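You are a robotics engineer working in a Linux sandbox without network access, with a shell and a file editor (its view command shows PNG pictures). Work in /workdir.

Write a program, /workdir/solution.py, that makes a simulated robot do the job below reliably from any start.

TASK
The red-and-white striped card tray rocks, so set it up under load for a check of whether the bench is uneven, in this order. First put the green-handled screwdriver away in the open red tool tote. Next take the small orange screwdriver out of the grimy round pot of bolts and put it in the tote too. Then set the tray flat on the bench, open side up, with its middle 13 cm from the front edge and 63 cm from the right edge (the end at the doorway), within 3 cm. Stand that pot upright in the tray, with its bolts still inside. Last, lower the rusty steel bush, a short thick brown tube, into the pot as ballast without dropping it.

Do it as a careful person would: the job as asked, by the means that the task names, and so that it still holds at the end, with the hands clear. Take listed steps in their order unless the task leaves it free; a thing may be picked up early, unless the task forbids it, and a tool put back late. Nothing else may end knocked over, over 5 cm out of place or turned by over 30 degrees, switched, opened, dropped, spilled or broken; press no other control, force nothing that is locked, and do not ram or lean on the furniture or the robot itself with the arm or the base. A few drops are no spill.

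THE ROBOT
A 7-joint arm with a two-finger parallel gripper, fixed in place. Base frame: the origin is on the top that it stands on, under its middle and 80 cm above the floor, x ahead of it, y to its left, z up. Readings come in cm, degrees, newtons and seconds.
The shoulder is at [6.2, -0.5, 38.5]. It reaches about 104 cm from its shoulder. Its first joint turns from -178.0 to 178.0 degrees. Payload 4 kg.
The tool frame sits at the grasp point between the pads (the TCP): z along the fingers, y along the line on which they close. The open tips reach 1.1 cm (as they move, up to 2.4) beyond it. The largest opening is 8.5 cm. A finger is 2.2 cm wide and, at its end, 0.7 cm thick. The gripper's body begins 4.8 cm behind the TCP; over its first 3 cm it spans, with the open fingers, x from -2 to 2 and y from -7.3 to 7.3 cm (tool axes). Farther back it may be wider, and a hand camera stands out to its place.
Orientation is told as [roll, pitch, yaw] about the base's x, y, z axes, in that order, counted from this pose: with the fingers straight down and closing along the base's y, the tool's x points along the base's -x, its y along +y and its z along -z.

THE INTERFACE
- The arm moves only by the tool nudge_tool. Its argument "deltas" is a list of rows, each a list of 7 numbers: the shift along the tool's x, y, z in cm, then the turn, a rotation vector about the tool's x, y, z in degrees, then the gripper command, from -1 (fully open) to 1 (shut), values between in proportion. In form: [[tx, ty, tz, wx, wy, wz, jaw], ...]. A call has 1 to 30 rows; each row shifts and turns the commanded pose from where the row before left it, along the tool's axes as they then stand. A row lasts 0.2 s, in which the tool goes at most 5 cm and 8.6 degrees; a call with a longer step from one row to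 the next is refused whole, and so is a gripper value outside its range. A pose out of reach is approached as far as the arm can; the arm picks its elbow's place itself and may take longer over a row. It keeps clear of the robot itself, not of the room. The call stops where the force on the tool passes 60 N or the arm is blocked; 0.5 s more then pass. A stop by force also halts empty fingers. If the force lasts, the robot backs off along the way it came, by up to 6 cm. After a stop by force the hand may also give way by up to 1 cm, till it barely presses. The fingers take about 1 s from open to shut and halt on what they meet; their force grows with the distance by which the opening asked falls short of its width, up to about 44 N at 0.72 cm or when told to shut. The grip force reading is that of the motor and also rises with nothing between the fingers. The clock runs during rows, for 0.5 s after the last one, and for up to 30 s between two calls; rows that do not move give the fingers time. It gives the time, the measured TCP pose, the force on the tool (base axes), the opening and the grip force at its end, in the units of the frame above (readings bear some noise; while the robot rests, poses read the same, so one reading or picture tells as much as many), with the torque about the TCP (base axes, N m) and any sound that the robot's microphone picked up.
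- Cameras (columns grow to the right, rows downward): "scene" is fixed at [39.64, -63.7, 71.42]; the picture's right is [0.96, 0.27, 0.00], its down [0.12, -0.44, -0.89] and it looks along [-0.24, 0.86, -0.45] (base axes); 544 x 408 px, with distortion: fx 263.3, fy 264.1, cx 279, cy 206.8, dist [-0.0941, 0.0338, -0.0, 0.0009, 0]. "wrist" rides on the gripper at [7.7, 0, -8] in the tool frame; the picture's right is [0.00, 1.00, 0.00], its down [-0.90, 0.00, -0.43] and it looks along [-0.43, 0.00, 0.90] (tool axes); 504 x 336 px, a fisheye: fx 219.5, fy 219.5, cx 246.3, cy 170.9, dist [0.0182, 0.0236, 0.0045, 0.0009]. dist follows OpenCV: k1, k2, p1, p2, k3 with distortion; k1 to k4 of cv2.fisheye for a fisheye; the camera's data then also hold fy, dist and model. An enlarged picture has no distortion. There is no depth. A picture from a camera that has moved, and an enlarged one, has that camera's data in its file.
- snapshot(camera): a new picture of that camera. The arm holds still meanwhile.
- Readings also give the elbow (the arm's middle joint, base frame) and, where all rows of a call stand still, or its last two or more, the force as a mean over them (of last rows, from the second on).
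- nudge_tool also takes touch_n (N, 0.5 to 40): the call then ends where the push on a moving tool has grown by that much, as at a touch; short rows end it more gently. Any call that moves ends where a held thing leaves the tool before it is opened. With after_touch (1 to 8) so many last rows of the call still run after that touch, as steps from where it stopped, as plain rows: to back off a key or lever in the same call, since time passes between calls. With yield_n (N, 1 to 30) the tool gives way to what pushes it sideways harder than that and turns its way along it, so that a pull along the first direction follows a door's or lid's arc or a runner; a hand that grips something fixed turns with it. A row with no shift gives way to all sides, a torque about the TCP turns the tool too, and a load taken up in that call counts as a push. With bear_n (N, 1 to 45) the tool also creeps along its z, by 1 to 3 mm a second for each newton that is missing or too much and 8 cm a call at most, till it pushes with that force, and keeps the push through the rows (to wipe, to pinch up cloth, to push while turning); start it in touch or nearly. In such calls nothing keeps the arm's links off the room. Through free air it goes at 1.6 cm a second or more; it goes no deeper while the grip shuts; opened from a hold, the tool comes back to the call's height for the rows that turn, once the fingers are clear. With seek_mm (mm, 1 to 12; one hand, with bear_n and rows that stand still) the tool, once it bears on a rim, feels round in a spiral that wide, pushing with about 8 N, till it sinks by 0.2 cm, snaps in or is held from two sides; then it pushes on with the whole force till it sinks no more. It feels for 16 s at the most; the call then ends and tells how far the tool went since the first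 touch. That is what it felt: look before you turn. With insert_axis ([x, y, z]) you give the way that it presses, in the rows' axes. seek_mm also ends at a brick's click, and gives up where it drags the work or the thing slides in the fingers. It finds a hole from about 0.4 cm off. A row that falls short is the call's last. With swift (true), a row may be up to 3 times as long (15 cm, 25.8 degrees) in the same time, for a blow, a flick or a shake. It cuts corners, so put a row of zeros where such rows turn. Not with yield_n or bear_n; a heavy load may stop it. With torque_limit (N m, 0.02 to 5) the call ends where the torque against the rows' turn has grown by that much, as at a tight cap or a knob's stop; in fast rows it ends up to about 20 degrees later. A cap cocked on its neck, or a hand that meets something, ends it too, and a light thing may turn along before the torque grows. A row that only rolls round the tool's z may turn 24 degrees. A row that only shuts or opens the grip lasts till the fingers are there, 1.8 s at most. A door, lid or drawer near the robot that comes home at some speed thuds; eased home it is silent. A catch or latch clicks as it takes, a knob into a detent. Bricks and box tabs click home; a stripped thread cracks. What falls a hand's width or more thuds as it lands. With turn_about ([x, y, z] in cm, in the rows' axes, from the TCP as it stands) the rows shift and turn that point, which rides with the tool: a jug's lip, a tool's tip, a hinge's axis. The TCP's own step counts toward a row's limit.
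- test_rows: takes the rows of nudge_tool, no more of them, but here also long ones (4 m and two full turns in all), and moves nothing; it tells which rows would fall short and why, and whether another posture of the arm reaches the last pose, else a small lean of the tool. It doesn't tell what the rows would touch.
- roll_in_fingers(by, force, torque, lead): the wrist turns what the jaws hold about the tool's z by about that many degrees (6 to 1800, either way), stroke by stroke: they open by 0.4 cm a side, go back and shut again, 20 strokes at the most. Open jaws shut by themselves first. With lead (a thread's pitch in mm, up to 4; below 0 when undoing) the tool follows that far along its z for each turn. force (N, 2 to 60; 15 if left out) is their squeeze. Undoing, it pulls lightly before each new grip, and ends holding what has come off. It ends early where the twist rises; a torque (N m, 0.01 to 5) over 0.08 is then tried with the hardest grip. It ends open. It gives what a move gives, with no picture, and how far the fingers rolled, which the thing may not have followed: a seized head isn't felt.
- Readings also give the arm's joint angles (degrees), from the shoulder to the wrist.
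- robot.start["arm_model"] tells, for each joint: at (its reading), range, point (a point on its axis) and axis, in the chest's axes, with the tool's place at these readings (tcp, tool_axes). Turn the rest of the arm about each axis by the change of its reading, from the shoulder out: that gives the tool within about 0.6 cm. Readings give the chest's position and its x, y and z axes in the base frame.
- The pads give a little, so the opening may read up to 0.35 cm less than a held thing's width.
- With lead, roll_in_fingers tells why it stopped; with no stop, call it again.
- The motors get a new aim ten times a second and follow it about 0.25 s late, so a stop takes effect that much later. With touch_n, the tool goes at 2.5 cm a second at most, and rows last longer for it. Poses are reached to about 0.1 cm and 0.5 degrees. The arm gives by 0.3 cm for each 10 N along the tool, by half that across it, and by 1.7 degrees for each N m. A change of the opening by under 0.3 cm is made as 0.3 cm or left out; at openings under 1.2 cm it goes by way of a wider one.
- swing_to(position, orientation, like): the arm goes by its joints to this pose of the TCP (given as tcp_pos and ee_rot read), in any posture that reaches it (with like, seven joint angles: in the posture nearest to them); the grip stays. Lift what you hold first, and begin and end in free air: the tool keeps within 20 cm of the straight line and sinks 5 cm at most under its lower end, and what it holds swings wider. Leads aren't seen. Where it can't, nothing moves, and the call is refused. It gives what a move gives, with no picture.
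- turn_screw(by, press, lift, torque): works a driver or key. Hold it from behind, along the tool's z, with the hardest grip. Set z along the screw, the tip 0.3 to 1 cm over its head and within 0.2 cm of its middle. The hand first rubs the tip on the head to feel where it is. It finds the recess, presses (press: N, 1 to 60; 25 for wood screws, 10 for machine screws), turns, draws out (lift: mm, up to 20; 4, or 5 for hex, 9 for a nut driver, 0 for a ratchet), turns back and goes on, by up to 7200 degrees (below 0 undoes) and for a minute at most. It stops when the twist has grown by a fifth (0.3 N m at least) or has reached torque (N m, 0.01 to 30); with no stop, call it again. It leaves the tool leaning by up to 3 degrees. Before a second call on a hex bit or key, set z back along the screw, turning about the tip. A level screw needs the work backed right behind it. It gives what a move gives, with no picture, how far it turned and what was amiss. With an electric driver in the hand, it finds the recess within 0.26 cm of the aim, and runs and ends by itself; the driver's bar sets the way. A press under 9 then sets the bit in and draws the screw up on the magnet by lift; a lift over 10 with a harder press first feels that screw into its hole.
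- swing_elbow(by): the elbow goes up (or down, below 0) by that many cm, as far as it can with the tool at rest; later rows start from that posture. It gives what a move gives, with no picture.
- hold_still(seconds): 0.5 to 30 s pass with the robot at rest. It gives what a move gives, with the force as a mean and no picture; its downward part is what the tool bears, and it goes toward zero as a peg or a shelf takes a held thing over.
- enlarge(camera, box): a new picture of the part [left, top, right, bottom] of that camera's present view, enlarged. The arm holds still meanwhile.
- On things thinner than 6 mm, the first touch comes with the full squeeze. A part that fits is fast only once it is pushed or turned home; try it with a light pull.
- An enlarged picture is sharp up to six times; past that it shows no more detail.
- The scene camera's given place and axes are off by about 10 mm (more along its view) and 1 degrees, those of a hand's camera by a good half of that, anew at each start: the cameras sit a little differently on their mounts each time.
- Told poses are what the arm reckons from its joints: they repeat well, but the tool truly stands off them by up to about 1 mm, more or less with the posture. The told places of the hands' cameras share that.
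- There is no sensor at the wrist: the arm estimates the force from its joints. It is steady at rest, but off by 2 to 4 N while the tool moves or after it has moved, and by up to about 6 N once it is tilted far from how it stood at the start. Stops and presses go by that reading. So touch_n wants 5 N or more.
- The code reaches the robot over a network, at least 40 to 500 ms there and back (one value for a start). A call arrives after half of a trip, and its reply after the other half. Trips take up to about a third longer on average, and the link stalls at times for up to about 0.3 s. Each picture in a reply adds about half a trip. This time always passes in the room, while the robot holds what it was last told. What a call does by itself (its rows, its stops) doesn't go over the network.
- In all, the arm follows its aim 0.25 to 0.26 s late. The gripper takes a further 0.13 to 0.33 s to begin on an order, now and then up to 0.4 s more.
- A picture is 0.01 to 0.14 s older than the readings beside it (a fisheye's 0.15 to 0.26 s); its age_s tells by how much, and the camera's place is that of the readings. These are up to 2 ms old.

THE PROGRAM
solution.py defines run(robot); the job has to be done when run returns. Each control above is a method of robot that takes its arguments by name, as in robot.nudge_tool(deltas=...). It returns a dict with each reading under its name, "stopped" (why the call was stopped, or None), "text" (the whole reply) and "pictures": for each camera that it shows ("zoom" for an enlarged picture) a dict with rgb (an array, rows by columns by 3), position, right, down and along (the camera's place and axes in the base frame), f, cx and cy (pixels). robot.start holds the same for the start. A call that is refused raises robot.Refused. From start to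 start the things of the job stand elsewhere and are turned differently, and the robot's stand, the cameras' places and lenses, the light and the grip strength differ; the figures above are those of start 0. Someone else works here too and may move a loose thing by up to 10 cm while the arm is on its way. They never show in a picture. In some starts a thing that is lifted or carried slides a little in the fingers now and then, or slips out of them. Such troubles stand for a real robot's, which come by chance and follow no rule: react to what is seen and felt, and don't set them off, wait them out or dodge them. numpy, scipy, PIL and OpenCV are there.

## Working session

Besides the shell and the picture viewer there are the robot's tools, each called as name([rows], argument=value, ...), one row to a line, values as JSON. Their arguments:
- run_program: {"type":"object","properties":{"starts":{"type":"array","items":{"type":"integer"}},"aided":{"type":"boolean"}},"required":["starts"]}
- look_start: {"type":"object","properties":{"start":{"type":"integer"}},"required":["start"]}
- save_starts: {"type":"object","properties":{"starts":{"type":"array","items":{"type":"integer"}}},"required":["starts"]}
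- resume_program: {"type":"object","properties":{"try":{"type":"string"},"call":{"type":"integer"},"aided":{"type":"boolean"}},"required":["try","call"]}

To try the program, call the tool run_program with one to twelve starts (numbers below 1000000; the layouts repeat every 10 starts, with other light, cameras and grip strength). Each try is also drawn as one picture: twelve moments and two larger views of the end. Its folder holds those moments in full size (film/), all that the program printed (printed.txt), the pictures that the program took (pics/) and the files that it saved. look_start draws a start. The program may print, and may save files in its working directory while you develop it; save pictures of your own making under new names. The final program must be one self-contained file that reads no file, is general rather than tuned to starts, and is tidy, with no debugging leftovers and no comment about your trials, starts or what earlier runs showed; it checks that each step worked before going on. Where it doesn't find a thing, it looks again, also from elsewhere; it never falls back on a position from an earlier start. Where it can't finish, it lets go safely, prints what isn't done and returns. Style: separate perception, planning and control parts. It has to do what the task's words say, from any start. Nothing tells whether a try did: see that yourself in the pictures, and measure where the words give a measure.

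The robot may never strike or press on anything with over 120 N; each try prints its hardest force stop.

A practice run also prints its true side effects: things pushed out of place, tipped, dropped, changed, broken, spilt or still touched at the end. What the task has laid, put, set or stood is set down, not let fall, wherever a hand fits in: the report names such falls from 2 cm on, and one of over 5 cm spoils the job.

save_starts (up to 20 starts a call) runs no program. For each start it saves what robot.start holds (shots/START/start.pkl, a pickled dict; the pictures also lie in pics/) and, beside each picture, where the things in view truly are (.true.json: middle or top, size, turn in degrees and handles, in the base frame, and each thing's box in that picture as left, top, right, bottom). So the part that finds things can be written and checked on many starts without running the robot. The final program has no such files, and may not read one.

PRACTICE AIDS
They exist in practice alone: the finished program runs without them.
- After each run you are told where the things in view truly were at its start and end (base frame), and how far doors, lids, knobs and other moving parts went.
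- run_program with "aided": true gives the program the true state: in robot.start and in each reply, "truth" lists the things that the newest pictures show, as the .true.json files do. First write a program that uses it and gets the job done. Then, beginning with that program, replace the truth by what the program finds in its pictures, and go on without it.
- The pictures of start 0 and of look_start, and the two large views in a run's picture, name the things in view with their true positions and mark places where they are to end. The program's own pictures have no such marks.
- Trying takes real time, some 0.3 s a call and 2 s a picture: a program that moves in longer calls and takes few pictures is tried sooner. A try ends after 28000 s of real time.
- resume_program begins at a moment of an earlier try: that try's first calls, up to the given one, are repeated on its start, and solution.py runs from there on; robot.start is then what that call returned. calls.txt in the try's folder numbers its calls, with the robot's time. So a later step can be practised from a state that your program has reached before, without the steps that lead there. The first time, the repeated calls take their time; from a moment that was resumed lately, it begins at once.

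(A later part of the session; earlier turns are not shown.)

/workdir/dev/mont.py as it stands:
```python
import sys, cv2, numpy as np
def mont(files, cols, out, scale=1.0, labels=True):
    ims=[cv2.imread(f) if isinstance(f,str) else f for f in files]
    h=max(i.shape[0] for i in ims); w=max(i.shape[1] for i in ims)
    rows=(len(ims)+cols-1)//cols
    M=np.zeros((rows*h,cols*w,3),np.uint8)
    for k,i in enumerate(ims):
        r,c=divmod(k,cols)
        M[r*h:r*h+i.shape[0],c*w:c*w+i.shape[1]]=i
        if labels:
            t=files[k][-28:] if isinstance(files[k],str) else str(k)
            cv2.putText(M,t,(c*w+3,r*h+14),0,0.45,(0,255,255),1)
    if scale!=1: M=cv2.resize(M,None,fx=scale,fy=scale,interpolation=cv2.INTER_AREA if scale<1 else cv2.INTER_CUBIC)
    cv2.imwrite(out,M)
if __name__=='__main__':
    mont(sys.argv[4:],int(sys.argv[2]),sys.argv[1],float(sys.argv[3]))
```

View /workdir/view/a.png

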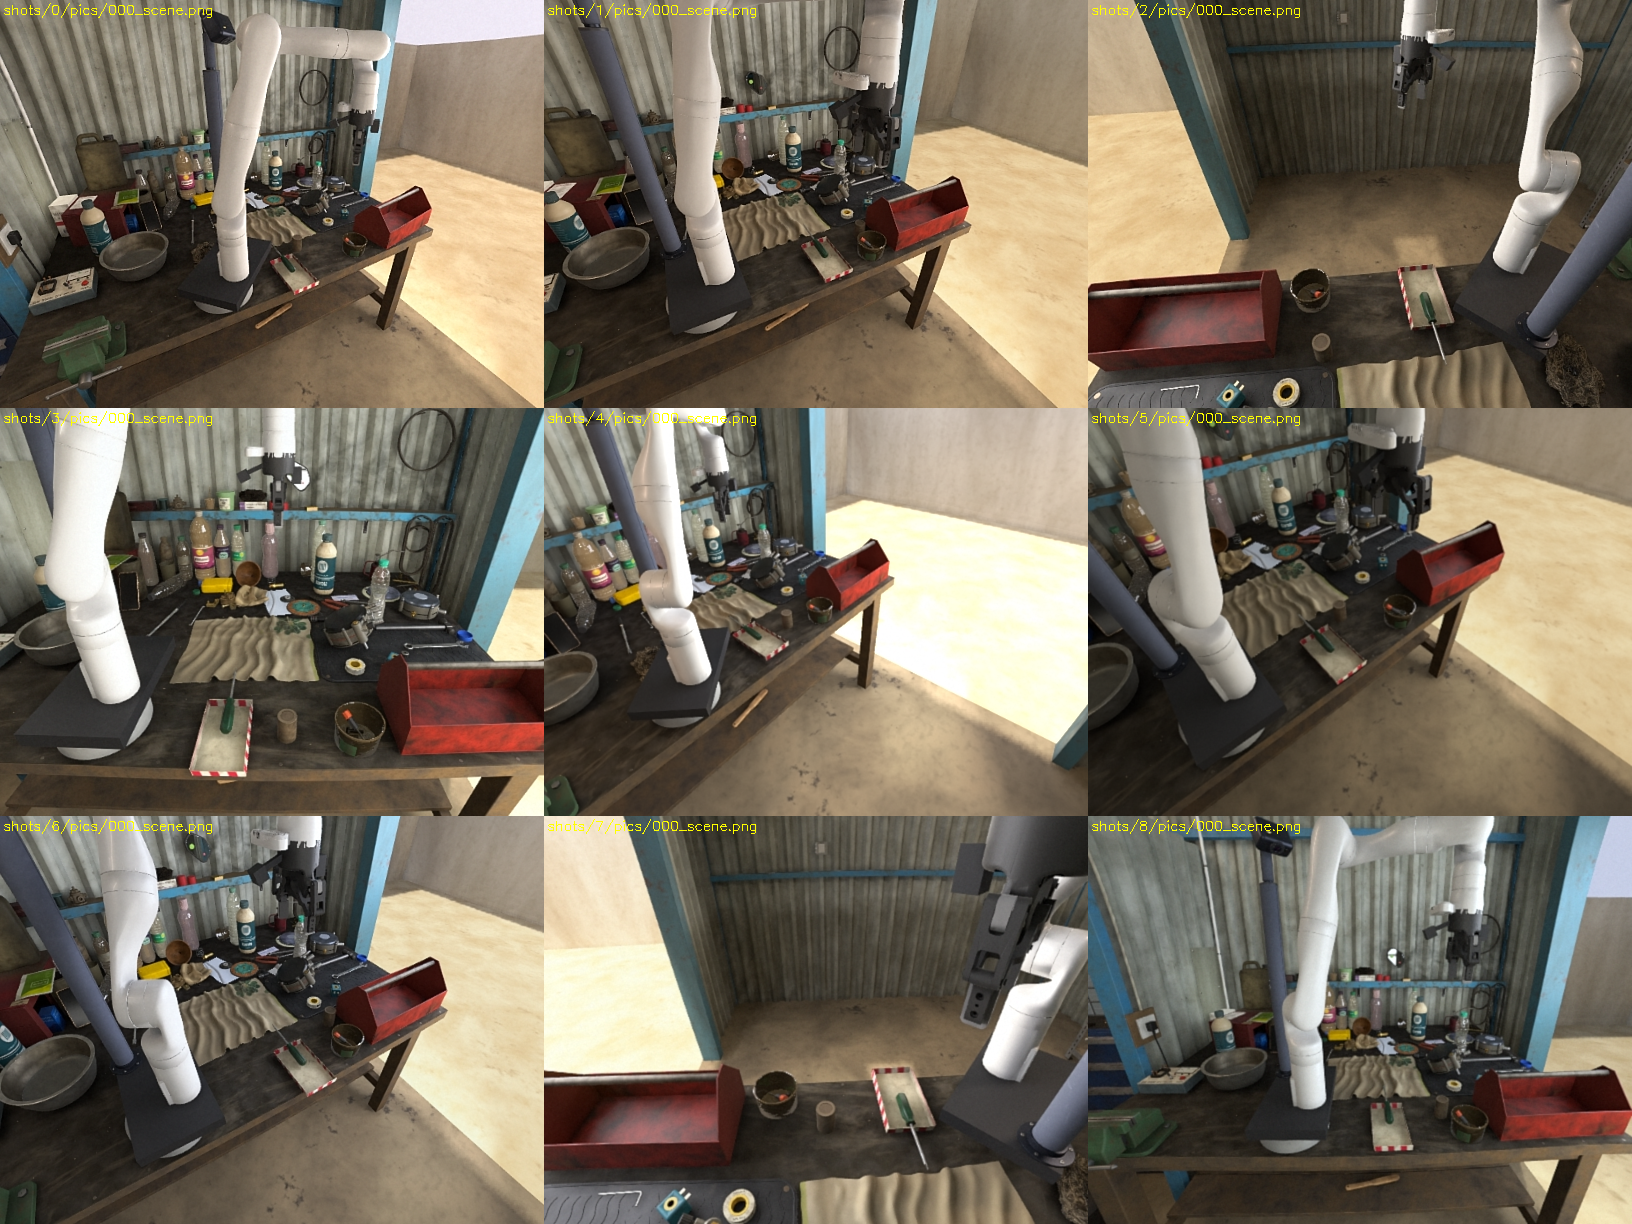

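View /workdir/view/b.png

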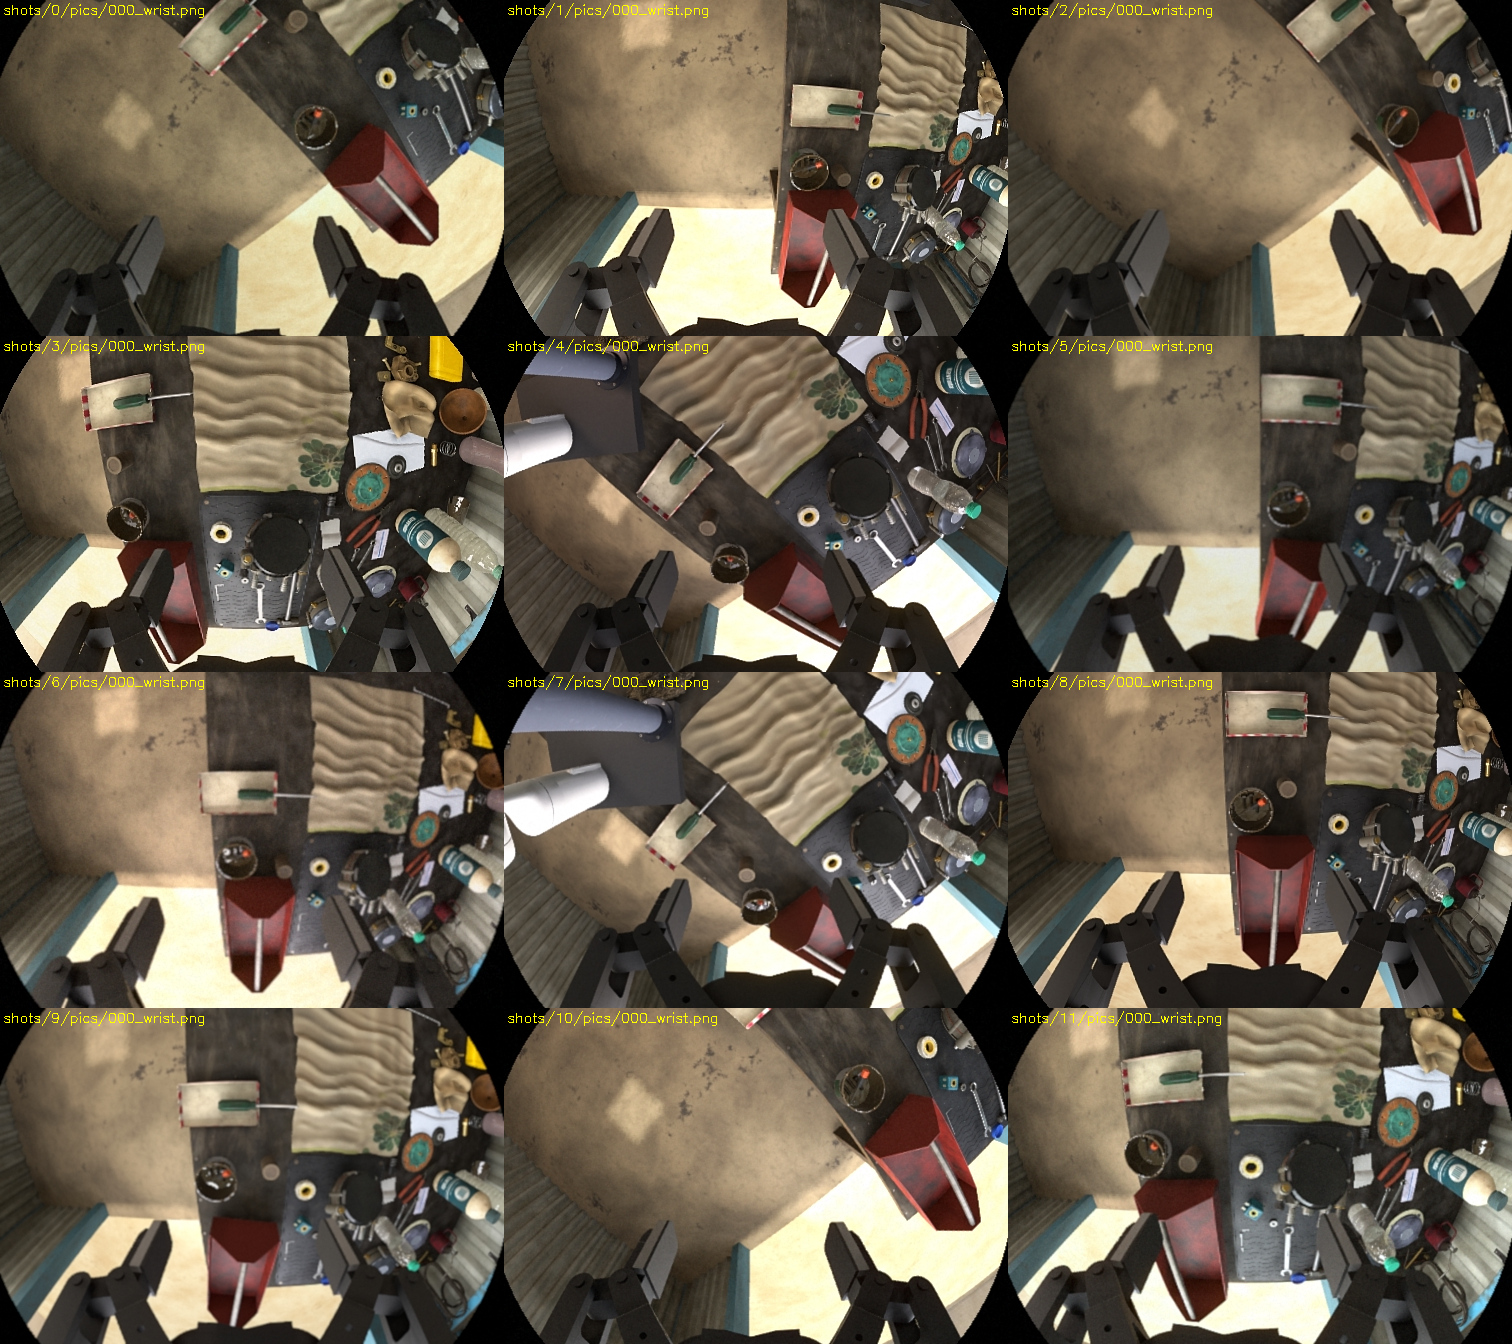

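```bash
cd /workdir; python3 - <<'E'
import pickle, numpy as np
from scipy.spatial.transform import Rotation as Ro
np.set_printoptions(suppress=True, precision=3)
for i in range(20):
    s=pickle.load(open(f'shots/{i}/start.pkl','rb'))
    R=Ro.from_euler('xyz',s['ee_rot'],degrees=True).as_matrix()@np.diag([-1,1,-1.])
    w=s['pictures']['wrist']
    print(i,R.T@(w['position']-s['tcp_pos']),R.T@w['along'],R.T@w['right'],w['f'],w['cx'],w['cy'],w['rgb'].shape,w['model'],s['joint angles'])
E
cat > solution.py <<'E'
import numpy as np, pickle
from scipy.spatial.transform import Rotation as Ro
R0=np.diag([-1.,1,-1])
def rot(e): return Ro.from_euler('xyz',e,degrees=True).as_matrix()@R0
class A:
    def __init__(s,robot):
        s.r=robot; s.last=robot.start; s.jaw=-1
    def pose(s): return np.array(s.last['tcp_pos'],float),rot(s.last['ee_rot'])
    def go(s,p,R,**kw):
        p0,Ra=s.pose(); p=np.array(p,float)
        rv=Ro.from_matrix(Ra.T@R).as_rotvec()
        n=int(max(1,np.ceil(np.linalg.norm(p-p0)/4),np.ceil(np.degrees(np.linalg.norm(rv))/8)))
        rows=[]
        for i in range(n):
            Ri=Ra@Ro.from_rotvec(rv*i/n).as_matrix()
            rows.append([*(Ri.T@(p-p0)/n),*np.degrees(rv/n),s.jaw])
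        for i in range(0,n,30):
            s.last=s.r.nudge_tool(deltas=[[float(x) for x in r] for r in rows[i:i+30]],**kw)
        print('go',p,s.last['tcp_pos'],s.last['ee_rot'],s.last['stopped'],list(s.last.get('pictures',{}).keys()),s.last['time'])
def run(robot):
    a=A(robot)
    print(robot.start.keys())
    print(robot.start['truth'])
    def zoom(box):
        z=robot.enlarge(camera='wrist',box=box)
        print(z['text'],{k:(v.shape if k=='rgb' else v) for k,v in z['pictures']['zoom'].items()})
    a.go([59,-5,22],rot([0,0,0]))
    print(a.last['text'])
    s=robot.snapshot(camera='wrist'); print(s['text'])
    zoom([170,70,330,230])
    a.go([59,-5,14],rot([0,0,0]))
    s=robot.snapshot(camera='wrist')
    zoom([150,70,350,270])
    a.go([52,-18,16],rot([35,0,0]))
    s=robot.snapshot(camera='wrist')
    zoom([150,70,350,270])
    a.go([42,0,22],rot([0,0,0]))
    s=robot.snapshot(camera='wrist')
    zoom([130,40,400,220])
    a.go([42,0,12],rot([0,-30,0]))
    s=robot.snapshot(camera='wrist')
    zoom([130,40,400,220])
    a.go([50,0,36],rot([0,0,0]))
    a.go([82,0,36],rot([0,0,0]))
    s=robot.snapshot(camera='wrist')
    zoom([100,0,400,300])
    a.go([82,-25,30],rot([40,0,0]))
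    s=robot.snapshot(camera='wrist')
    zoom([100,0,400,300])
E
```

```text
0 [ 7.74 -0.06 -8.1 ] [-0.429 -0.     0.903] [-0.002  1.    -0.   ] 219.5 246.3 170.9 (336, 504, 3) fisheye [18.6, 13.7, -17.0, 77.9, 3.9, 89.0, 144.8]
1 [ 7.74  0.   -8.1 ] [-0.431  0.002  0.902] [ 0.002  1.    -0.002] 219.5 246.3 170.9 (336, 504, 3) fisheye [-10.7, 13.1, 27.7, 76.8, -6.0, 91.5, -142.4]
2 [ 7.646 -0.013 -8.113] [-0.429  0.     0.903] [ 0.001  1.    -0.   ] 219.5 246.3 170.9 (336, 504, 3) fisheye [118.7, -36.0, 76.3, 91.5, 35.1, 96.7, 139.3]
3 [ 7.656  0.043 -8.143] [-0.431  0.     0.903] [-0.001  1.    -0.001] 219.5 246.3 170.9 (336, 504, 3) fisheye [23.1, 19.9, -19.4, 81.9, 6.7, 79.2, 137.4]
4 [ 7.7   -0.024 -8.11 ] [-0.43   0.     0.903] [ 0.001  1.    -0.   ] 219.5 246.3 170.9 (336, 504, 3) fisheye [84.3, 18.8, 5.1, 80.4, -1.6, 81.0, 100.8]
5 [ 7.55 -0.03 -7.76] [-0.43  -0.001  0.903] [0.    1.    0.001] 219.5 246.3 170.9 (336, 504, 3) fisheye [24.3, 17.7, 62.0, 84.6, -15.6, 87.0, -142.6]
6 [ 7.75  -0.016 -8.11 ] [-0.431 -0.001  0.902] [-0.002  1.     0.001] 219.5 246.3 170.9 (336, 504, 3) fisheye [-118.7, -30.0, -70.4, 90.0, -28.6, 99.6, -134.1]
7 [ 7.72  -0.044 -8.14 ] [-0.43  -0.001  0.903] [-0.001  1.     0.   ] 219.5 246.3 170.9 (336, 504, 3) fisheye [84.6, 7.8, -1.1, 91.9, 0.1, 80.3, 94.4]
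8 [ 7.856 -0.04  -8.034] [-0.43  -0.     0.903] [0.002 1.    0.001] 219.5 246.3 170.9 (336, 504, 3) fisheye [30.6, 14.1, 49.0, 80.9, -10.6, 89.7, -162.5]
9 [ 7.64  -0.032 -8.15 ] [-0.43  -0.     0.903] [0. 1. 0.] 219.5 246.3 170.9 (336, 504, 3) fisheye [-52.1, 31.5, -92.1, 86.1, 31.5, 94.3, 142.4]
10 [ 7.63   0.037 -8.12 ] [-0.431  0.001  0.902] [ 0.     1.    -0.002] 219.5 246.3 170.9 (336, 504, 3) fisheye [-8.9, 31.3, -47.0, 68.2, 22.4, 89.3, 146.0]
11 [ 7.65  0.04 -8.1 ] [-0.43   0.002  0.903] [ 0.     1.    -0.002] 219.5 246.3 170.9 (336, 504, 3) fisheye [1.5, 29.1, -37.7, 70.7, 17.4, 85.7, 143.1]
12 [ 7.63  0.05 -8.13] [-0.429 -0.001  0.903] [-0.001  1.     0.   ] 219.5 246.3 170.9 (336, 504, 3) fisheye [76.4, 8.4, -15.2, 83.2, 2.2, 88.7, 88.4]
13 [ 7.76  0.04 -8.11] [-0.43   0.001  0.903] [ 0.001  1.    -0.001] 219.5 246.3 170.9 (336, 504, 3) fisheye [31.0, 9.5, -6.4, 78.7, 1.0, 91.9, 142.7]
14 [ 7.71 -0.06 -8.11] [-0.431 -0.001  0.902] [-0.001  1.     0.   ] 219.5 246.3 170.9 (336, 504, 3) fisheye [-30.9, 32.6, -72.5, 87.1, 31.2, 83.1, 137.3]
15 [ 7.646 -0.043 -8.103] [-0.431 -0.     0.902] [0.001 1.    0.   ] 219.5 246.3 170.9 (336, 504, 3) fisheye [-40.0, 34.1, -79.2, 86.1, 33.5, 87.1, 141.0]
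16 [ 7.66  -0.023 -8.06 ] [-0.432  0.     0.902] [0.002 1.    0.001] 219.5 246.3 170.9 (336, 504, 3) fisheye [-1.6, 15.1, 40.5, 76.4, -9.8, 92.0, -139.3]
17 [ 7.636  0.05  -8.133] [-0.429 -0.001  0.903] [0.001 1.    0.001] 219.5 246.3 170.9 (336, 504, 3) fisheye [-8.0, 31.6, -47.0, 73.4, 22.7, 84.2, 143.2]
18 [ 7.72 -0.1  -8.14] [-0.432 -0.001  0.902] [-0.001  1.     0.   ] 219.5 246.3 170.9 (336, 504, 3) fisheye [-46.7, 2.8, 4.5, 87.5, -0.2, 89.8, -128.7]
19 [ 7.7   -0.049 -8.11 ] [-0.431  0.     0.902] [0.001 1.    0.   ] 219.5 246.3 170.9 (336, 504, 3) fisheye [15.9, 14.6, -23.9, 80.2, 5.8, 86.3, 140.4]
```

run_program(starts=[1], aided=true)

```text
start 1: the program ran to its end; ended at 21 s after 22 calls; force stops 0; side effects: none; picture: runs/002_start1/film.png
truly, at the start (base frame, cm): green screwdriver middle [42.4, 9.4, 2.5], turned 90.0 degrees; open red tool tote middle [88.0, 1.0, 9.0], turned 0.0 degrees; small orange screwdriver middle [59.1, -5.0, 3.1], turned 15.0 degrees; striped card tray middle [42.4, -0.6, 1.1], turned 90.0 degrees; bench front strip top [47.0, 1.0, 0.0], turned 0.0 degrees; grimy bolt pot middle [59.0, -5.0, 3.3], turned 0.0 degrees; striped card tray top [42.4, -0.6, 0.2], turned 90.0 degrees; rusty steel bush middle [61.0, 5.5, 3.3], turned 165.0 degrees
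truly, at the end (base frame, cm): green screwdriver middle [42.4, 9.4, 2.5], turned 90.0 degrees; open red tool tote middle [88.0, 1.0, 9.0], turned 0.0 degrees; small orange screwdriver middle [59.1, -5.0, 3.1], turned 15.0 degrees; striped card tray middle [42.4, -0.6, 1.1], turned 90.0 degrees; bench front strip top [47.0, 1.0, 0.0], turned 0.0 degrees; grimy bolt pot middle [59.0, -5.0, 3.3], turned 0.0 degrees; striped card tray top [42.4, -0.6, 0.2], turned 90.0 degrees; rusty steel bush middle [61.0, 5.5, 3.3], turned 165.0 degrees; black knurled idle screw middle [68.0, 25.7, 11.2], turned -102.0 degrees; dark bolt middle [59.1, -3.3, 1.2], turned -3.0 degrees; dark bolt middle [57.5, -5.0, 1.2], turned 4.0 degrees; dark bolt middle [57.9, -6.8, 1.2], turned 0.0 degrees; teal solenoid coil middle [75.2, 19.5, 2.5], turned -35.0 degrees; thread tape spool middle [64.0, 19.5, 1.3], turned 10.0 degrees; hex key middle [88.1, 17.5, 0.7], turned 2.0 degrees; knurled coil nut middle [81.0, 25.5, 1.2], turned 0.0 degrees
30.21]), 'right': array([-0.002 ,  1.    ,  0.0017]), 'down': array([0.9023, 0.0011, 0.4312]), 'along': array([ 0.4312,  0.0024, -0.9023]), 'f': 616.9, 'cx': 239.2, 'cy': 322.1, 'age_s': 0.222, 'rgb': (504, 504, 3)}
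go [59. -5. 14.] [59.04, -4.89, 13.86] [0.0, 0.0, 0.0] None [] 5.4
2.18 times; it has an f, cx and cy of its own {'position': array([51.28, -4.94, 22.03]), 'right': array([-0.0027,  1.    ,  0.0015]), 'down': array([0.9023, 0.0018, 0.431 ]), 'along': array([ 0.431 ,  0.0025, -0.9023]), 'f': 479.0, 'cx': 241.3, 'cy': 254.5, 'age_s': 0.235, 'rgb': (504, 504, 3)}
go [ 52. -18.  16.] [51.98, -18.02, 16.1] [34.9, -0.1, -0.1] None [] 7.1
2.18 times; it has an f, cx and cy of its own {'position': array([ 44.15, -22.66,  22.72]), 'right': array([0.0009, 0.8175, 0.5759]), 'down': array([ 0.9014, -0.25  ,  0.3534]), 'along': array([ 0.4329,  0.5188, -0.7372]), 'f': 479.0, 'cx': 241.3, 'cy': 254.5, 'age_s': 0.222, 'rgb': (504, 504, 3)}
go [42.  0. 22.] [41.97, -0.07, 22.06] [0.1, -0.2, 0.1] None [] 9.1
1.43 times; it has an f, cx and cy of its own {'position': array([34.21, -0.11, 30.16]), 'right': array([-0.0063,  1.    ,  0.004 ]), 'down': array([0.9014, 0.0039, 0.433 ]), 'along': array([ 0.433 ,  0.0064, -0.9014]), 'f': 314.7, 'cx': 207.2, 'cy': 335.8, 'age_s': 0.223, 'rgb': (504, 504, 3)}
go [42.  0. 12.] [41.94, 0.02, 13.94] [-0.1, -23.6, 0.3] None [] 11.7
1.43 times; it has an f, cx and cy of its own {'position': array([31.65, -0.  , 18.28]), 'right': array([-5.7e-03,  1.0e+00,  5.0e-04]), 'down': array([0.6546, 0.0033, 0.756 ]), 'along': array([ 0.756 ,  0.0047, -0.6546]), 'f': 314.7, 'cx': 207.2, 'cy': 335.8, 'age_s': 0.233, 'rgb': (504, 504, 3)}
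go [50.  0. 36.] [49.96, -0.1, 36.08] [-0.2, -0.3, -0.2] None [] 16.0
go [82.  0. 36.] [73.55, -0.03, 35.83] [0.1, 0.2, -0.2] None [] 18.4
1.14 times; it has an f, cx and cy of its own {'position': array([6.581e+01, 1.000e-02, 4.399e+01]), 'right': array([0.0021, 1.    , 0.0043]), 'down': array([ 0.9035, -0.0038,  0.4286]), 'along': array([ 0.4286,  0.003 , -0.9035]), 'f': 250.2, 'cx': 243.2, 'cy': 298.1, 'age_s': 0.245, 'rgb': (504, 504, 3)}
go [ 82. -25.  30.] [73.94, -1.22, 35.53] [2.2, -0.3, -0.2] None [] 20.8
1.14 times; it has an f, cx and cy of its own {'position': array([66.15, -1.52, 43.61]), 'right': array([0.002 , 0.9991, 0.0408]), 'down': array([ 0.9004, -0.0196,  0.4346]), 'along': array([ 0.435 ,  0.0358, -0.8997]), 'f': 250.2, 'cx': 243.2, 'cy': 298.1, 'age_s': 0.232, 'rgb': (504, 504, 3)}
```

```bash
cd /workdir; ls runs/002_start1 runs/002_start1/pics; cat runs/002_start1/calls.txt | cut -c1-250; head -c 5000 runs/002_start1/printed.txt; python3 dev/mont.py view/a.png 3 1 runs/002_start1/pics/*zoom*.png
```

```text
runs/002_start1:
calls.txt
film
film.png
pics
printed.txt
solution.py

runs/002_start1/pics:
000_scene.json
000_scene.png
000_wrist.json
000_wrist.png
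002_wrist.json
002_wrist.png
003_zoom.json
003_zoom.png
006_wrist.json
006_wrist.png
007_zoom.json
007_zoom.png
009_wrist.json
009_wrist.png
010_zoom.json
010_zoom.png
012_wrist.json
012_wrist.png
013_zoom.json
013_zoom.png
016_wrist.json
016_wrist.png
017_zoom.json
017_zoom.png
021_wrist.json
021_wrist.png
022_zoom.json
022_zoom.png
024_wrist.json
024_wrist.png
025_zoom.json
025_zoom.png
1 3.3 s nudge_tool
2 3.4 s snapshot
3 3.4 s enlarge
4 5.4 s nudge_tool
5 5.4 s snapshot
6 5.5 s enlarge
7 7.1 s nudge_tool
8 7.2 s snapshot
9 7.2 s enlarge
10 9.1 s nudge_tool
11 9.2 s snapshot
12 9.2 s enlarge
13 11.7 s nudge_tool
14 11.8 s snapshot
15 11.8 s enlarge
16 16.0 s nudge_tool
17 18.4 s nudge_tool
18 18.5 s snapshot
19 18.6 s enlarge
20 20.8 s nudge_tool
21 20.8 s snapshot
22 20.9 s enlarge
dict_keys(['stopped', 'text', 'time', 'tcp_pos', 'ee_rot', 'force', 'moment', 'gripper_width', 'gripper_force', 'joint angles', 'elbow', 'chest position', 'chest axes', 'truth', 'pictures', 'arm_model'])
[{'name': 'green screwdriver', 'centre': [42.4, 9.4, 2.5], 'size': [20.1, 2.4, 2.8], 'yaw': 90.0, 'tilt': 4, 'foot_top_z': [0.4, 4.5]}, {'name': 'open red tool tote', 'centre': [88.0, 1.0, 9.0], 'size': [41.2, 20.0, 18.0], 'yaw': 0.0, 'tilt': 0, 'foot_top_z': [0.0, 18.0]}, {'name': 'small orange screwdriver', 'centre': [59.1, -5.0, 3.1], 'size': [1.6, 1.6, 10.0], 'yaw': 15.0, 'tilt': 58, 'foot_top_z': [-0.5, 6.7]}, {'name': 'striped card tray', 'centre': [42.4, -0.6, 1.1], 'size': [18.8, 10.8, 2.1], 'yaw': 90.0, 'tilt': 0, 'foot_top_z': [0.0, 2.1]}, {'name': 'bench front strip', 'top': [47.0, 1.0, 0.0], 'size': [116.0, 25.0], 'yaw': 0.0}, {'name': 'grimy bolt pot', 'centre': [59.0, -5.0, 3.3], 'size': [10.2, 10.2, 6.6], 'yaw': 0.0, 'tilt': 0, 'foot_top_z': [0.0, 6.6]}, {'name': 'striped card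 tray', 'top': [42.4, -0.6, 0.2], 'size': [17.0, 9.0], 'yaw': 90.0}, {'name': 'rusty steel bush', 'centre': [61.0, 5.5, 3.3], 'size': [4.2, 4.2, 6.6], 'yaw': 165.0, 'tilt': 0, 'foot_top_z': [0.0, 6.6]}]
go [59. -5. 22.] [58.95, -5.12, 22.1] [0.0, -0.1, 0.0] None [] 3.3
time: 3.3
tcp_pos: [58.95, -5.12, 22.1]
ee_rot: [0.0, -0.1, 0.0]
force: [-0.2, 0.4, -0.4]
moment: [-0.22, 0.09, 0.1]
gripper_width: 8.52
gripper_force: 0.1
joint angles: [6.4, 40.9, 20.6, 84.5, -15.9, 57.4, -161.7]
elbow: [33.6, 2.49, 70.1]
joints allow a turn about the tool's z of: [40.0, -360.0]
chest position: [0.0, 0.01, 38.48]
chest axes: [[1.0, 0.0, 0.0], [0.0, 1.0, 0.0], [0.0, 0.0, 1.0]]
taken
2.81 times; it has an f, cx and cy of its own {'position': array([51.19, -5.13, 30.21]), 'right': array([-0.002 ,  1.    ,  0.0017]), 'down': array([0.9023, 0.0011, 0.4312]), 'along': array([ 0.4312,  0.0024, -0.9023]), 'f': 616.9, 'cx': 239.2, 'cy': 322.1, 'age_s': 0.222, 'rgb': (504, 504, 3)}
go [59. -5. 14.] [59.04, -4.89, 13.86] [0.0, 0.0, 0.0] None [] 5.4
2.18 times; it has an f, cx and cy of its own {'position': array([51.28, -4.94, 22.03]), 'right': array([-0.0027,  1.    ,  0.0015]), 'down': array([0.9023, 0.0018, 0.431 ]), 'along': array([ 0.431 ,  0.0025, -0.9023]), 'f': 479.0, 'cx': 241.3, 'cy': 254.5, 'age_s': 0.235, 'rgb': (504, 504, 3)}
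go [ 52. -18.  16.] [51.98, -18.02, 16.1] [34.9, -0.1, -0.1] None [] 7.1
2.18 times; it has an f, cx and cy of its own {'position': array([ 44.15, -22.66,  22.72]), 'right': array([0.0009, 0.8175, 0.5759]), 'down': array([ 0.9014, -0.25  ,  0.3534]), 'along': array([ 0.4329,  0.5188, -0.7372]), 'f': 479.0, 'cx': 241.3, 'cy': 254.5, 'age_s': 0.222, 'rgb': (504, 504, 3)}
go [42.  0. 22.] [41.97, -0.07, 22.06] [0.1, -0.2, 0.1] None [] 9.1
1.43 times; it has an f, cx and cy of its own {'position': array([34.21, -0.11, 30.16]), 'right': array([-0.0063,  1.    ,  0.004 ]), 'down': array([0.9014, 0.0039, 0.433 ]), 'along': array([ 0.433 ,  0.0064, -0.9014]), 'f': 314.7, 'cx': 207.2, 'cy': 335.8, 'age_s': 0.223, 'rgb': (504, 504, 3)}
go [42.  0. 12.] [41.94, 0.02, 13.94] [-0.1, -23.6, 0.3] None [] 11.7
1.43 times; it has an f, cx and cy of its own {'position': array([31.65, -0.  , 18.28]), 'right': array([-5.7e-03,  1.0e+00,  5.0e-04]), 'down': array([0.6546, 0.0033, 0.756 ]), 'along': array([ 0.756 ,  0.0047, -0.6546]), 'f': 314.7, 'cx': 207.2, 'cy': 335.8, 'age_s': 0.233, 'rgb': (504, 504, 3)}
go [50.  0. 36.] [49.96, -0.1, 36.08] [-0.2, -0.3, -0.2] None [] 16.0
go [82.  0. 36.] [73.55, -0.03, 35.83] [0.1, 0.2, -0.2] None [] 18.4
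1.14 times; it has an f, cx and cy of its own {'position': array([6.581e+01, 1.000e-02, 4.399e+01]), 'right': array([0.0021, 1.    , 0.0043]), 'down': array([ 0.9035, -0.0038,  0.4286]), 'along': array([ 0.4286,  0.003 , -0.9035]), 'f': 250.2, 'cx': 243.2, 'cy': 298.1, 'age_s': 0.245, 'rgb': (504, 504, 3)}
go [ 82. -25.  30.] [73.94, -1.22, 35.53] [2.2, -0.3, -0.2] None [] 20.8
1.14 times; it has an f, cx and cy of its own {'position': array([66.15, -1.52, 43.61]), 'right': array([0.002 , 0.9991, 0.0408]), 'down': array([ 0.9004, -0.0196,  0.4346]), 'along': array([ 0.435 ,  0.0358, -0.8997]), 'f': 250.2, 'cx': 243.2, 'cy': 298.1, 'age_s': 0.232, 'rgb': (504, 504, 3)}
```

View /workdir/view/a.png

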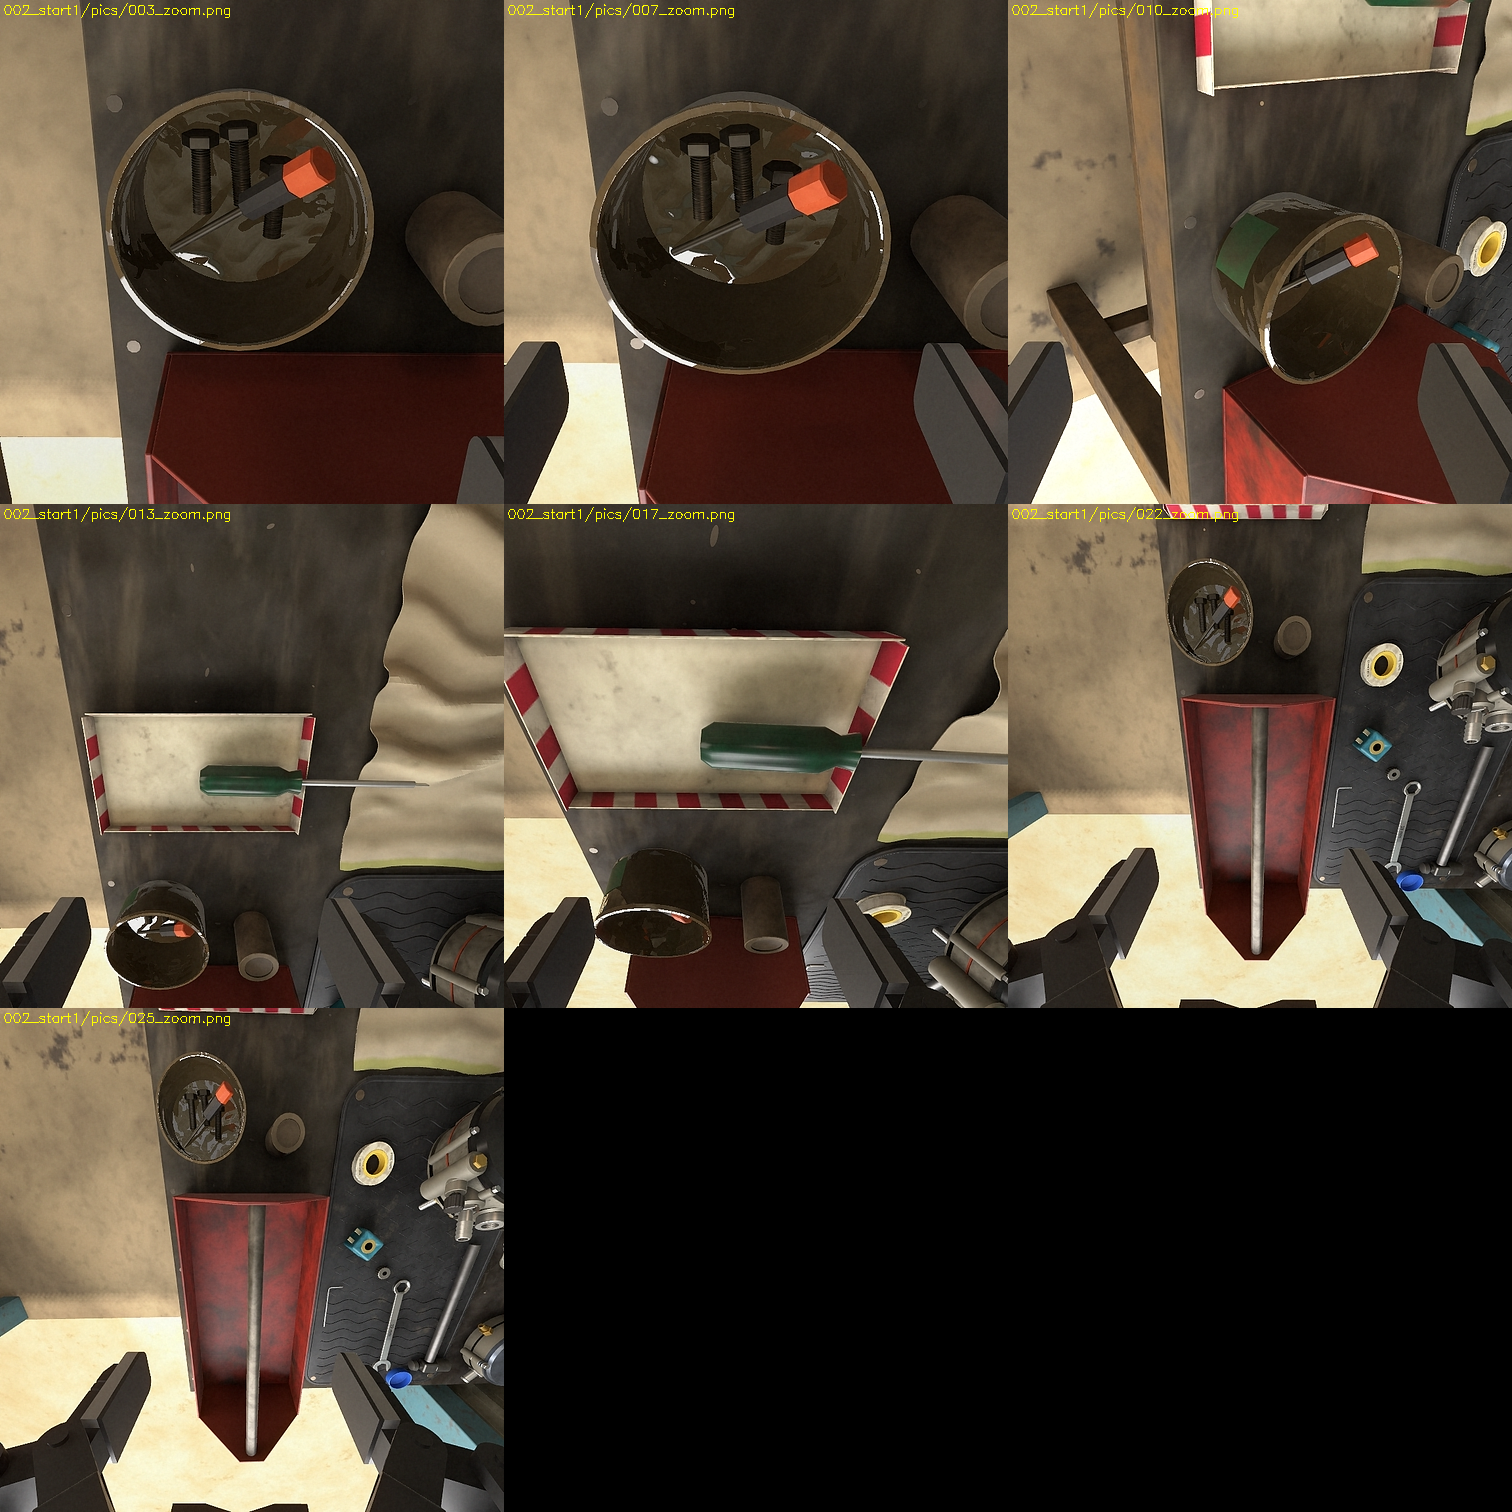

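```bash
cd /workdir; cat > dev/base.py <<'E'
import numpy as np, pickle
from scipy.spatial.transform import Rotation as Ro
np.set_printoptions(suppress=True,precision=2,linewidth=200)
R0=np.diag([-1.,1,-1])
def rot(e): return Ro.from_euler('xyz',e,degrees=True).as_matrix()@R0
class A:
    def __init__(s,robot):
        s.r=robot; s.last=robot.start; s.jaw=-1; s.log=[]
    def pose(s): return np.array(s.last['tcp_pos'],float),rot(s.last['ee_rot'])
    def rows(s,p,R,step=4):
        p0,Ra=s.pose(); p=np.array(p,float)
        rv=Ro.from_matrix(Ra.T@R).as_rotvec()
        n=int(max(1,np.ceil(np.linalg.norm(p-p0)/step),np.ceil(np.degrees(np.linalg.norm(rv))/8)))
        rows=[]
        for i in range(n):
            Ri=Ra@Ro.from_rotvec(rv*i/n).as_matrix()
            rows.append([float(x) for x in [*(Ri.T@(p-p0)/n),*np.degrees(rv/n),s.jaw]])
        return rows
    def go(s,p,R,step=4,**kw):
        rows=s.rows(p,R,step)
        for i in range(0,len(rows),30):
            s.last=s.r.nudge_tool(deltas=rows[i:i+30],**kw)
        l=s.last
        print('go',np.array(p),l['tcp_pos'],l['ee_rot'],l['stopped'],l['time'],l['joint angles'],'F',l['force'],'w',l['gripper_width'],l['gripper_force'])
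    def grip(s,w):
        s.jaw=float(np.clip(1-2*w/8.5,-1,1))
        s.last=s.r.nudge_tool(deltas=[[0,0,0,0,0,0,s.jaw]]*2)
        print('grip',w,s.last['gripper_width'],s.last['gripper_force'],s.last['time'],s.last['force'])
    def zoom(s,box,cam='wrist'):
        z=s.r.enlarge(camera=cam,box=[int(b) for b in box])
        s.log.append((s.pose(),z['pictures']['zoom'],z.get('truth')))
        return z
    def snap(s,cam='wrist'):
        z=s.r.snapshot(camera=cam)
        s.log.append((s.pose(),z['pictures'][cam],z.get('truth')))
        return z
    def save(s): pickle.dump(s.log,open('log.pkl','wb'))
def proj(c,P):
    d=np.array(P)-c['position']; return np.array([c['cx']+c['f']*(d@c['right'])/(d@c['along']),c['cy']+c['f']*(d@c['down'])/(d@c['along'])])
E
cat dev/base.py > solution.py; cat >> solution.py <<'E'
def run(robot):
    a=A(robot)
    c=robot.start['pictures']['scene']
    P=np.array([42,10,36.])
    u=proj(c,P+[0,0,10])
    box=[u[0]-85,max(0,u[1]-85),u[0]+85,max(0,u[1]-85)+170]
    a.go(P,rot([0,0,0])); a.zoom(box,'scene')
    a.go(P,rot([0,0,90])); a.zoom(box,'scene'); a.snap()
    for w in (4,2.5,0):
        a.grip(w); a.zoom(box,'scene'); a.snap()
    a.go(P,rot([0,0,0])); a.zoom(box,'scene')
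    a.grip(8.5)
    t=robot.test_rows(deltas=a.rows([85,0,5],rot([0,0,0]),200)); print(t)
    t=robot.test_rows(deltas=[[-40,0,0,0,0,0,-1],[0,0,20,0,0,0,-1]]); print(t)
    t=robot.test_rows(deltas=[[-4,0,0,0,0,0,-1],[0,0,20,0,0,0,-1]]); print(t)
    a.go([62,-22,30],rot([20,-20,20])); a.zoom([0,0,504,336]); a.snap()
    a.go([66,-30,22],rot([0,-35,55])); a.zoom([84,0,420,336]); a.snap()
    a.go([62,-22,30],rot([20,-20,20]))
    a.go([70,5,36],rot([0,-15,0])); a.zoom([84,0,420,336]); a.snap()
    a.go([82,-6,30],rot([0,-25,0])); a.zoom([84,0,420,336]); a.snap()
    a.save()
E
```

```text
(no output)
```

run_program(starts=[3], aided=true)

```text
start 3: the program ran to its end; ended at 27 s after 33 calls; force stops 0; side effects: none; picture: runs/003_start3/film.png
truly, at the start (base frame, cm): green screwdriver middle [29.9, 5.8, 2.5], turned 90.0 degrees; open red tool tote middle [88.0, 1.0, 9.0], turned 0.0 degrees; small orange screwdriver middle [59.1, -5.0, 3.1], turned 15.0 degrees; striped card tray middle [29.9, -4.2, 1.1], turned 90.0 degrees; bench front strip top [47.0, 1.0, 0.0], turned 0.0 degrees; grimy bolt pot middle [59.0, -5.0, 3.3], turned 0.0 degrees; striped card tray top [29.9, -4.2, 0.2], turned 90.0 degrees; rusty steel bush middle [43.6, -3.7, 3.3], turned 136.0 degrees; black knurled idle screw middle [68.0, 25.7, 11.2], turned -102.0 degrees; black-lidded gas reducer middle [66.7, 33.3, 5.8], turned -102.0 degrees; floral cloth middle [32.2, 31.8, 0.4], its own corners [[11.6, 13.4, 0.1], [53.0, 14.9, 0.1], [53.0, 49.3, 0.1], [10.6, 47.7, 0.1]], 84% lying open
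truly, at the end (base frame, cm): green screwdriver middle [29.9, 5.8, 2.5], turned 90.0 degrees; open red tool tote middle [88.0, 1.0, 9.0], turned 0.0 degrees; small orange screwdriver middle [59.1, -5.0, 3.1], turned 15.0 degrees; striped card tray middle [29.9, -4.2, 1.1], turned 90.0 degrees; bench front strip top [47.0, 1.0, 0.0], turned 0.0 degrees; grimy bolt pot middle [59.0, -5.0, 3.3], turned 0.0 degrees; striped card tray top [29.9, -4.2, 0.2], turned 90.0 degrees; rusty steel bush middle [43.6, -3.7, 3.3], turned 136.0 degrees; dark bolt middle [59.1, -3.3, 1.2], turned -3.0 degrees; hex key middle [88.1, 17.5, 0.7], turned 2.0 degrees; teal solenoid coil middle [75.2, 19.5, 2.5], turned -35.0 degrees; black knurled idle screw middle [68.0, 25.7, 11.2], turned -102.0 degrees; thread tape spool middle [64.0, 19.5, 1.3], turned 10.0 degrees; knurled coil nut middle [81.0, 25.5, 1.2], turned 0.0 degrees
], 'size': [1.6, 1.6, 10.0], 'yaw': 15.0, 'tilt': 58, 'foot_top_z': [-0.5, 6.7]}, {'name': 'striped card tray', 'centre': [29.9, -4.2, 1.1], 'size': [18.8, 10.8, 2.1], 'yaw': 90.0, 'tilt': 0, 'foot_top_z': [0.0, 2.1]}, {'name': 'bench front strip', 'top': [47.0, 1.0, 0.0], 'size': [116.0, 25.0], 'yaw': 0.0}, {'name': 'grimy bolt pot', 'centre': [59.0, -5.0, 3.3], 'size': [10.2, 10.2, 6.6], 'yaw': 0.0, 'tilt': 0, 'foot_top_z': [0.0, 6.6]}, {'name': 'striped card tray', 'top': [29.9, -4.2, 0.2], 'size': [17.0, 9.0], 'yaw': 90.0}, {'name': 'rusty steel bush', 'centre': [43.6, -3.7, 3.3], 'size': [4.2, 4.2, 6.6], 'yaw': 136.0, 'tilt': 0, 'foot_top_z': [0.0, 6.6]}, {'name': 'black knurled idle screw', 'centre': [68.0, 25.7, 11.2], 'size': [1.9, 1.8, 3.2], 'yaw': -102.0, 'tilt': 61, 'foot_top_z': [9.6, 12.8]}, {'name': 'dark bolt', 'centre': [57.5, -5.0, 1.2], 'size':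 [3.9, 1.7, 1.5], 'yaw': 4.0, 'tilt': 1, 'foot_top_z': [0.4, 1.9]}, {'name': 'dark bolt', 'centre': [59.1, -3.3, 1.2], 'size': [3.9, 1.7, 1.5], 'yaw': -3.0, 'tilt': 1, 'foot_top_z': [0.4, 1.9]}, {'name': 'dark bolt', 'centre': [57.9, -6.8, 1.2], 'size': [3.9, 1.7, 1.5], 'yaw': 0.0, 'tilt': 1, 'foot_top_z': [0.4, 1.9]}, {'name': 'thread tape spool', 'centre': [64.0, 19.5, 1.3], 'size': [5.6, 5.3, 1.6], 'yaw': 10.0, 'tilt': 0, 'foot_top_z': [0.5, 2.2]}, {'name': 'floral cloth', 'centre': [32.2, 31.8, 0.4], 'corners': [[53.0, 49.3, 0.1], [10.6, 47.7, 0.1], [11.6, 13.4, 0.1], [53.0, 14.9, 0.1]], 'top_z': 2.0, 'own_corners': [[11.6, 13.4, 0.1], [53.0, 14.9, 0.1], [53.0, 49.3, 0.1], [10.6, 47.7, 0.1]], 'lies_open': 0.84}, {'name': 'black-lidded gas reducer', 'centre': [66.7, 33.3, 5.8], 'size': [17.1, 12.7, 18.8], 'yaw': -102.0, 'tilt': 61, 'foot_top_z': [-4.4, 15.9]}], 'pictures': {}}
go [ 62 -22  30] [59.06, -17.53, 30.74] [17.5, -16.9, 17.1] None 20.2 [-49.7, 93.1, -138.8, 72.2, 91.6, 117.5, 175.3] F [-1.4, -1.2, 0.3] w 8.51 0.0
go [ 66 -30  22] [59.04, -17.46, 30.81] [17.7, -16.9, 17.0] None 21.4 [-49.7, 93.1, -138.8, 72.2, 91.5, 117.5, 175.2] F [-1.9, -1.3, -0.2] w 8.51 0.0
go [ 62 -22  30] [59.02, -17.64, 30.75] [17.7, -16.9, 17.0] None 22.7 [-49.8, 93.1, -138.8, 71.9, 91.5, 117.4, 175.5] F [-1.7, -0.2, -0.3] w 8.51 0.0
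go [70  5 36] [70.09, 5.01, 36.1] [0.0, -14.4, -0.3] None 24.7 [-21.2, 70.0, -105.4, 61.3, 89.2, 102.1, 137.7] F [-2.1, -0.5, 1.0] w 8.51 0.1
go [82 -6 30] [82.06, -6.02, 30.01] [0.1, -25.4, 0.1] None 26.9 [-26.4, 78.0, -103.1, 51.2, 99.5, 84.7, 154.8] F [-1.3, -0.8, 0.8] w 8.51 0.1
```

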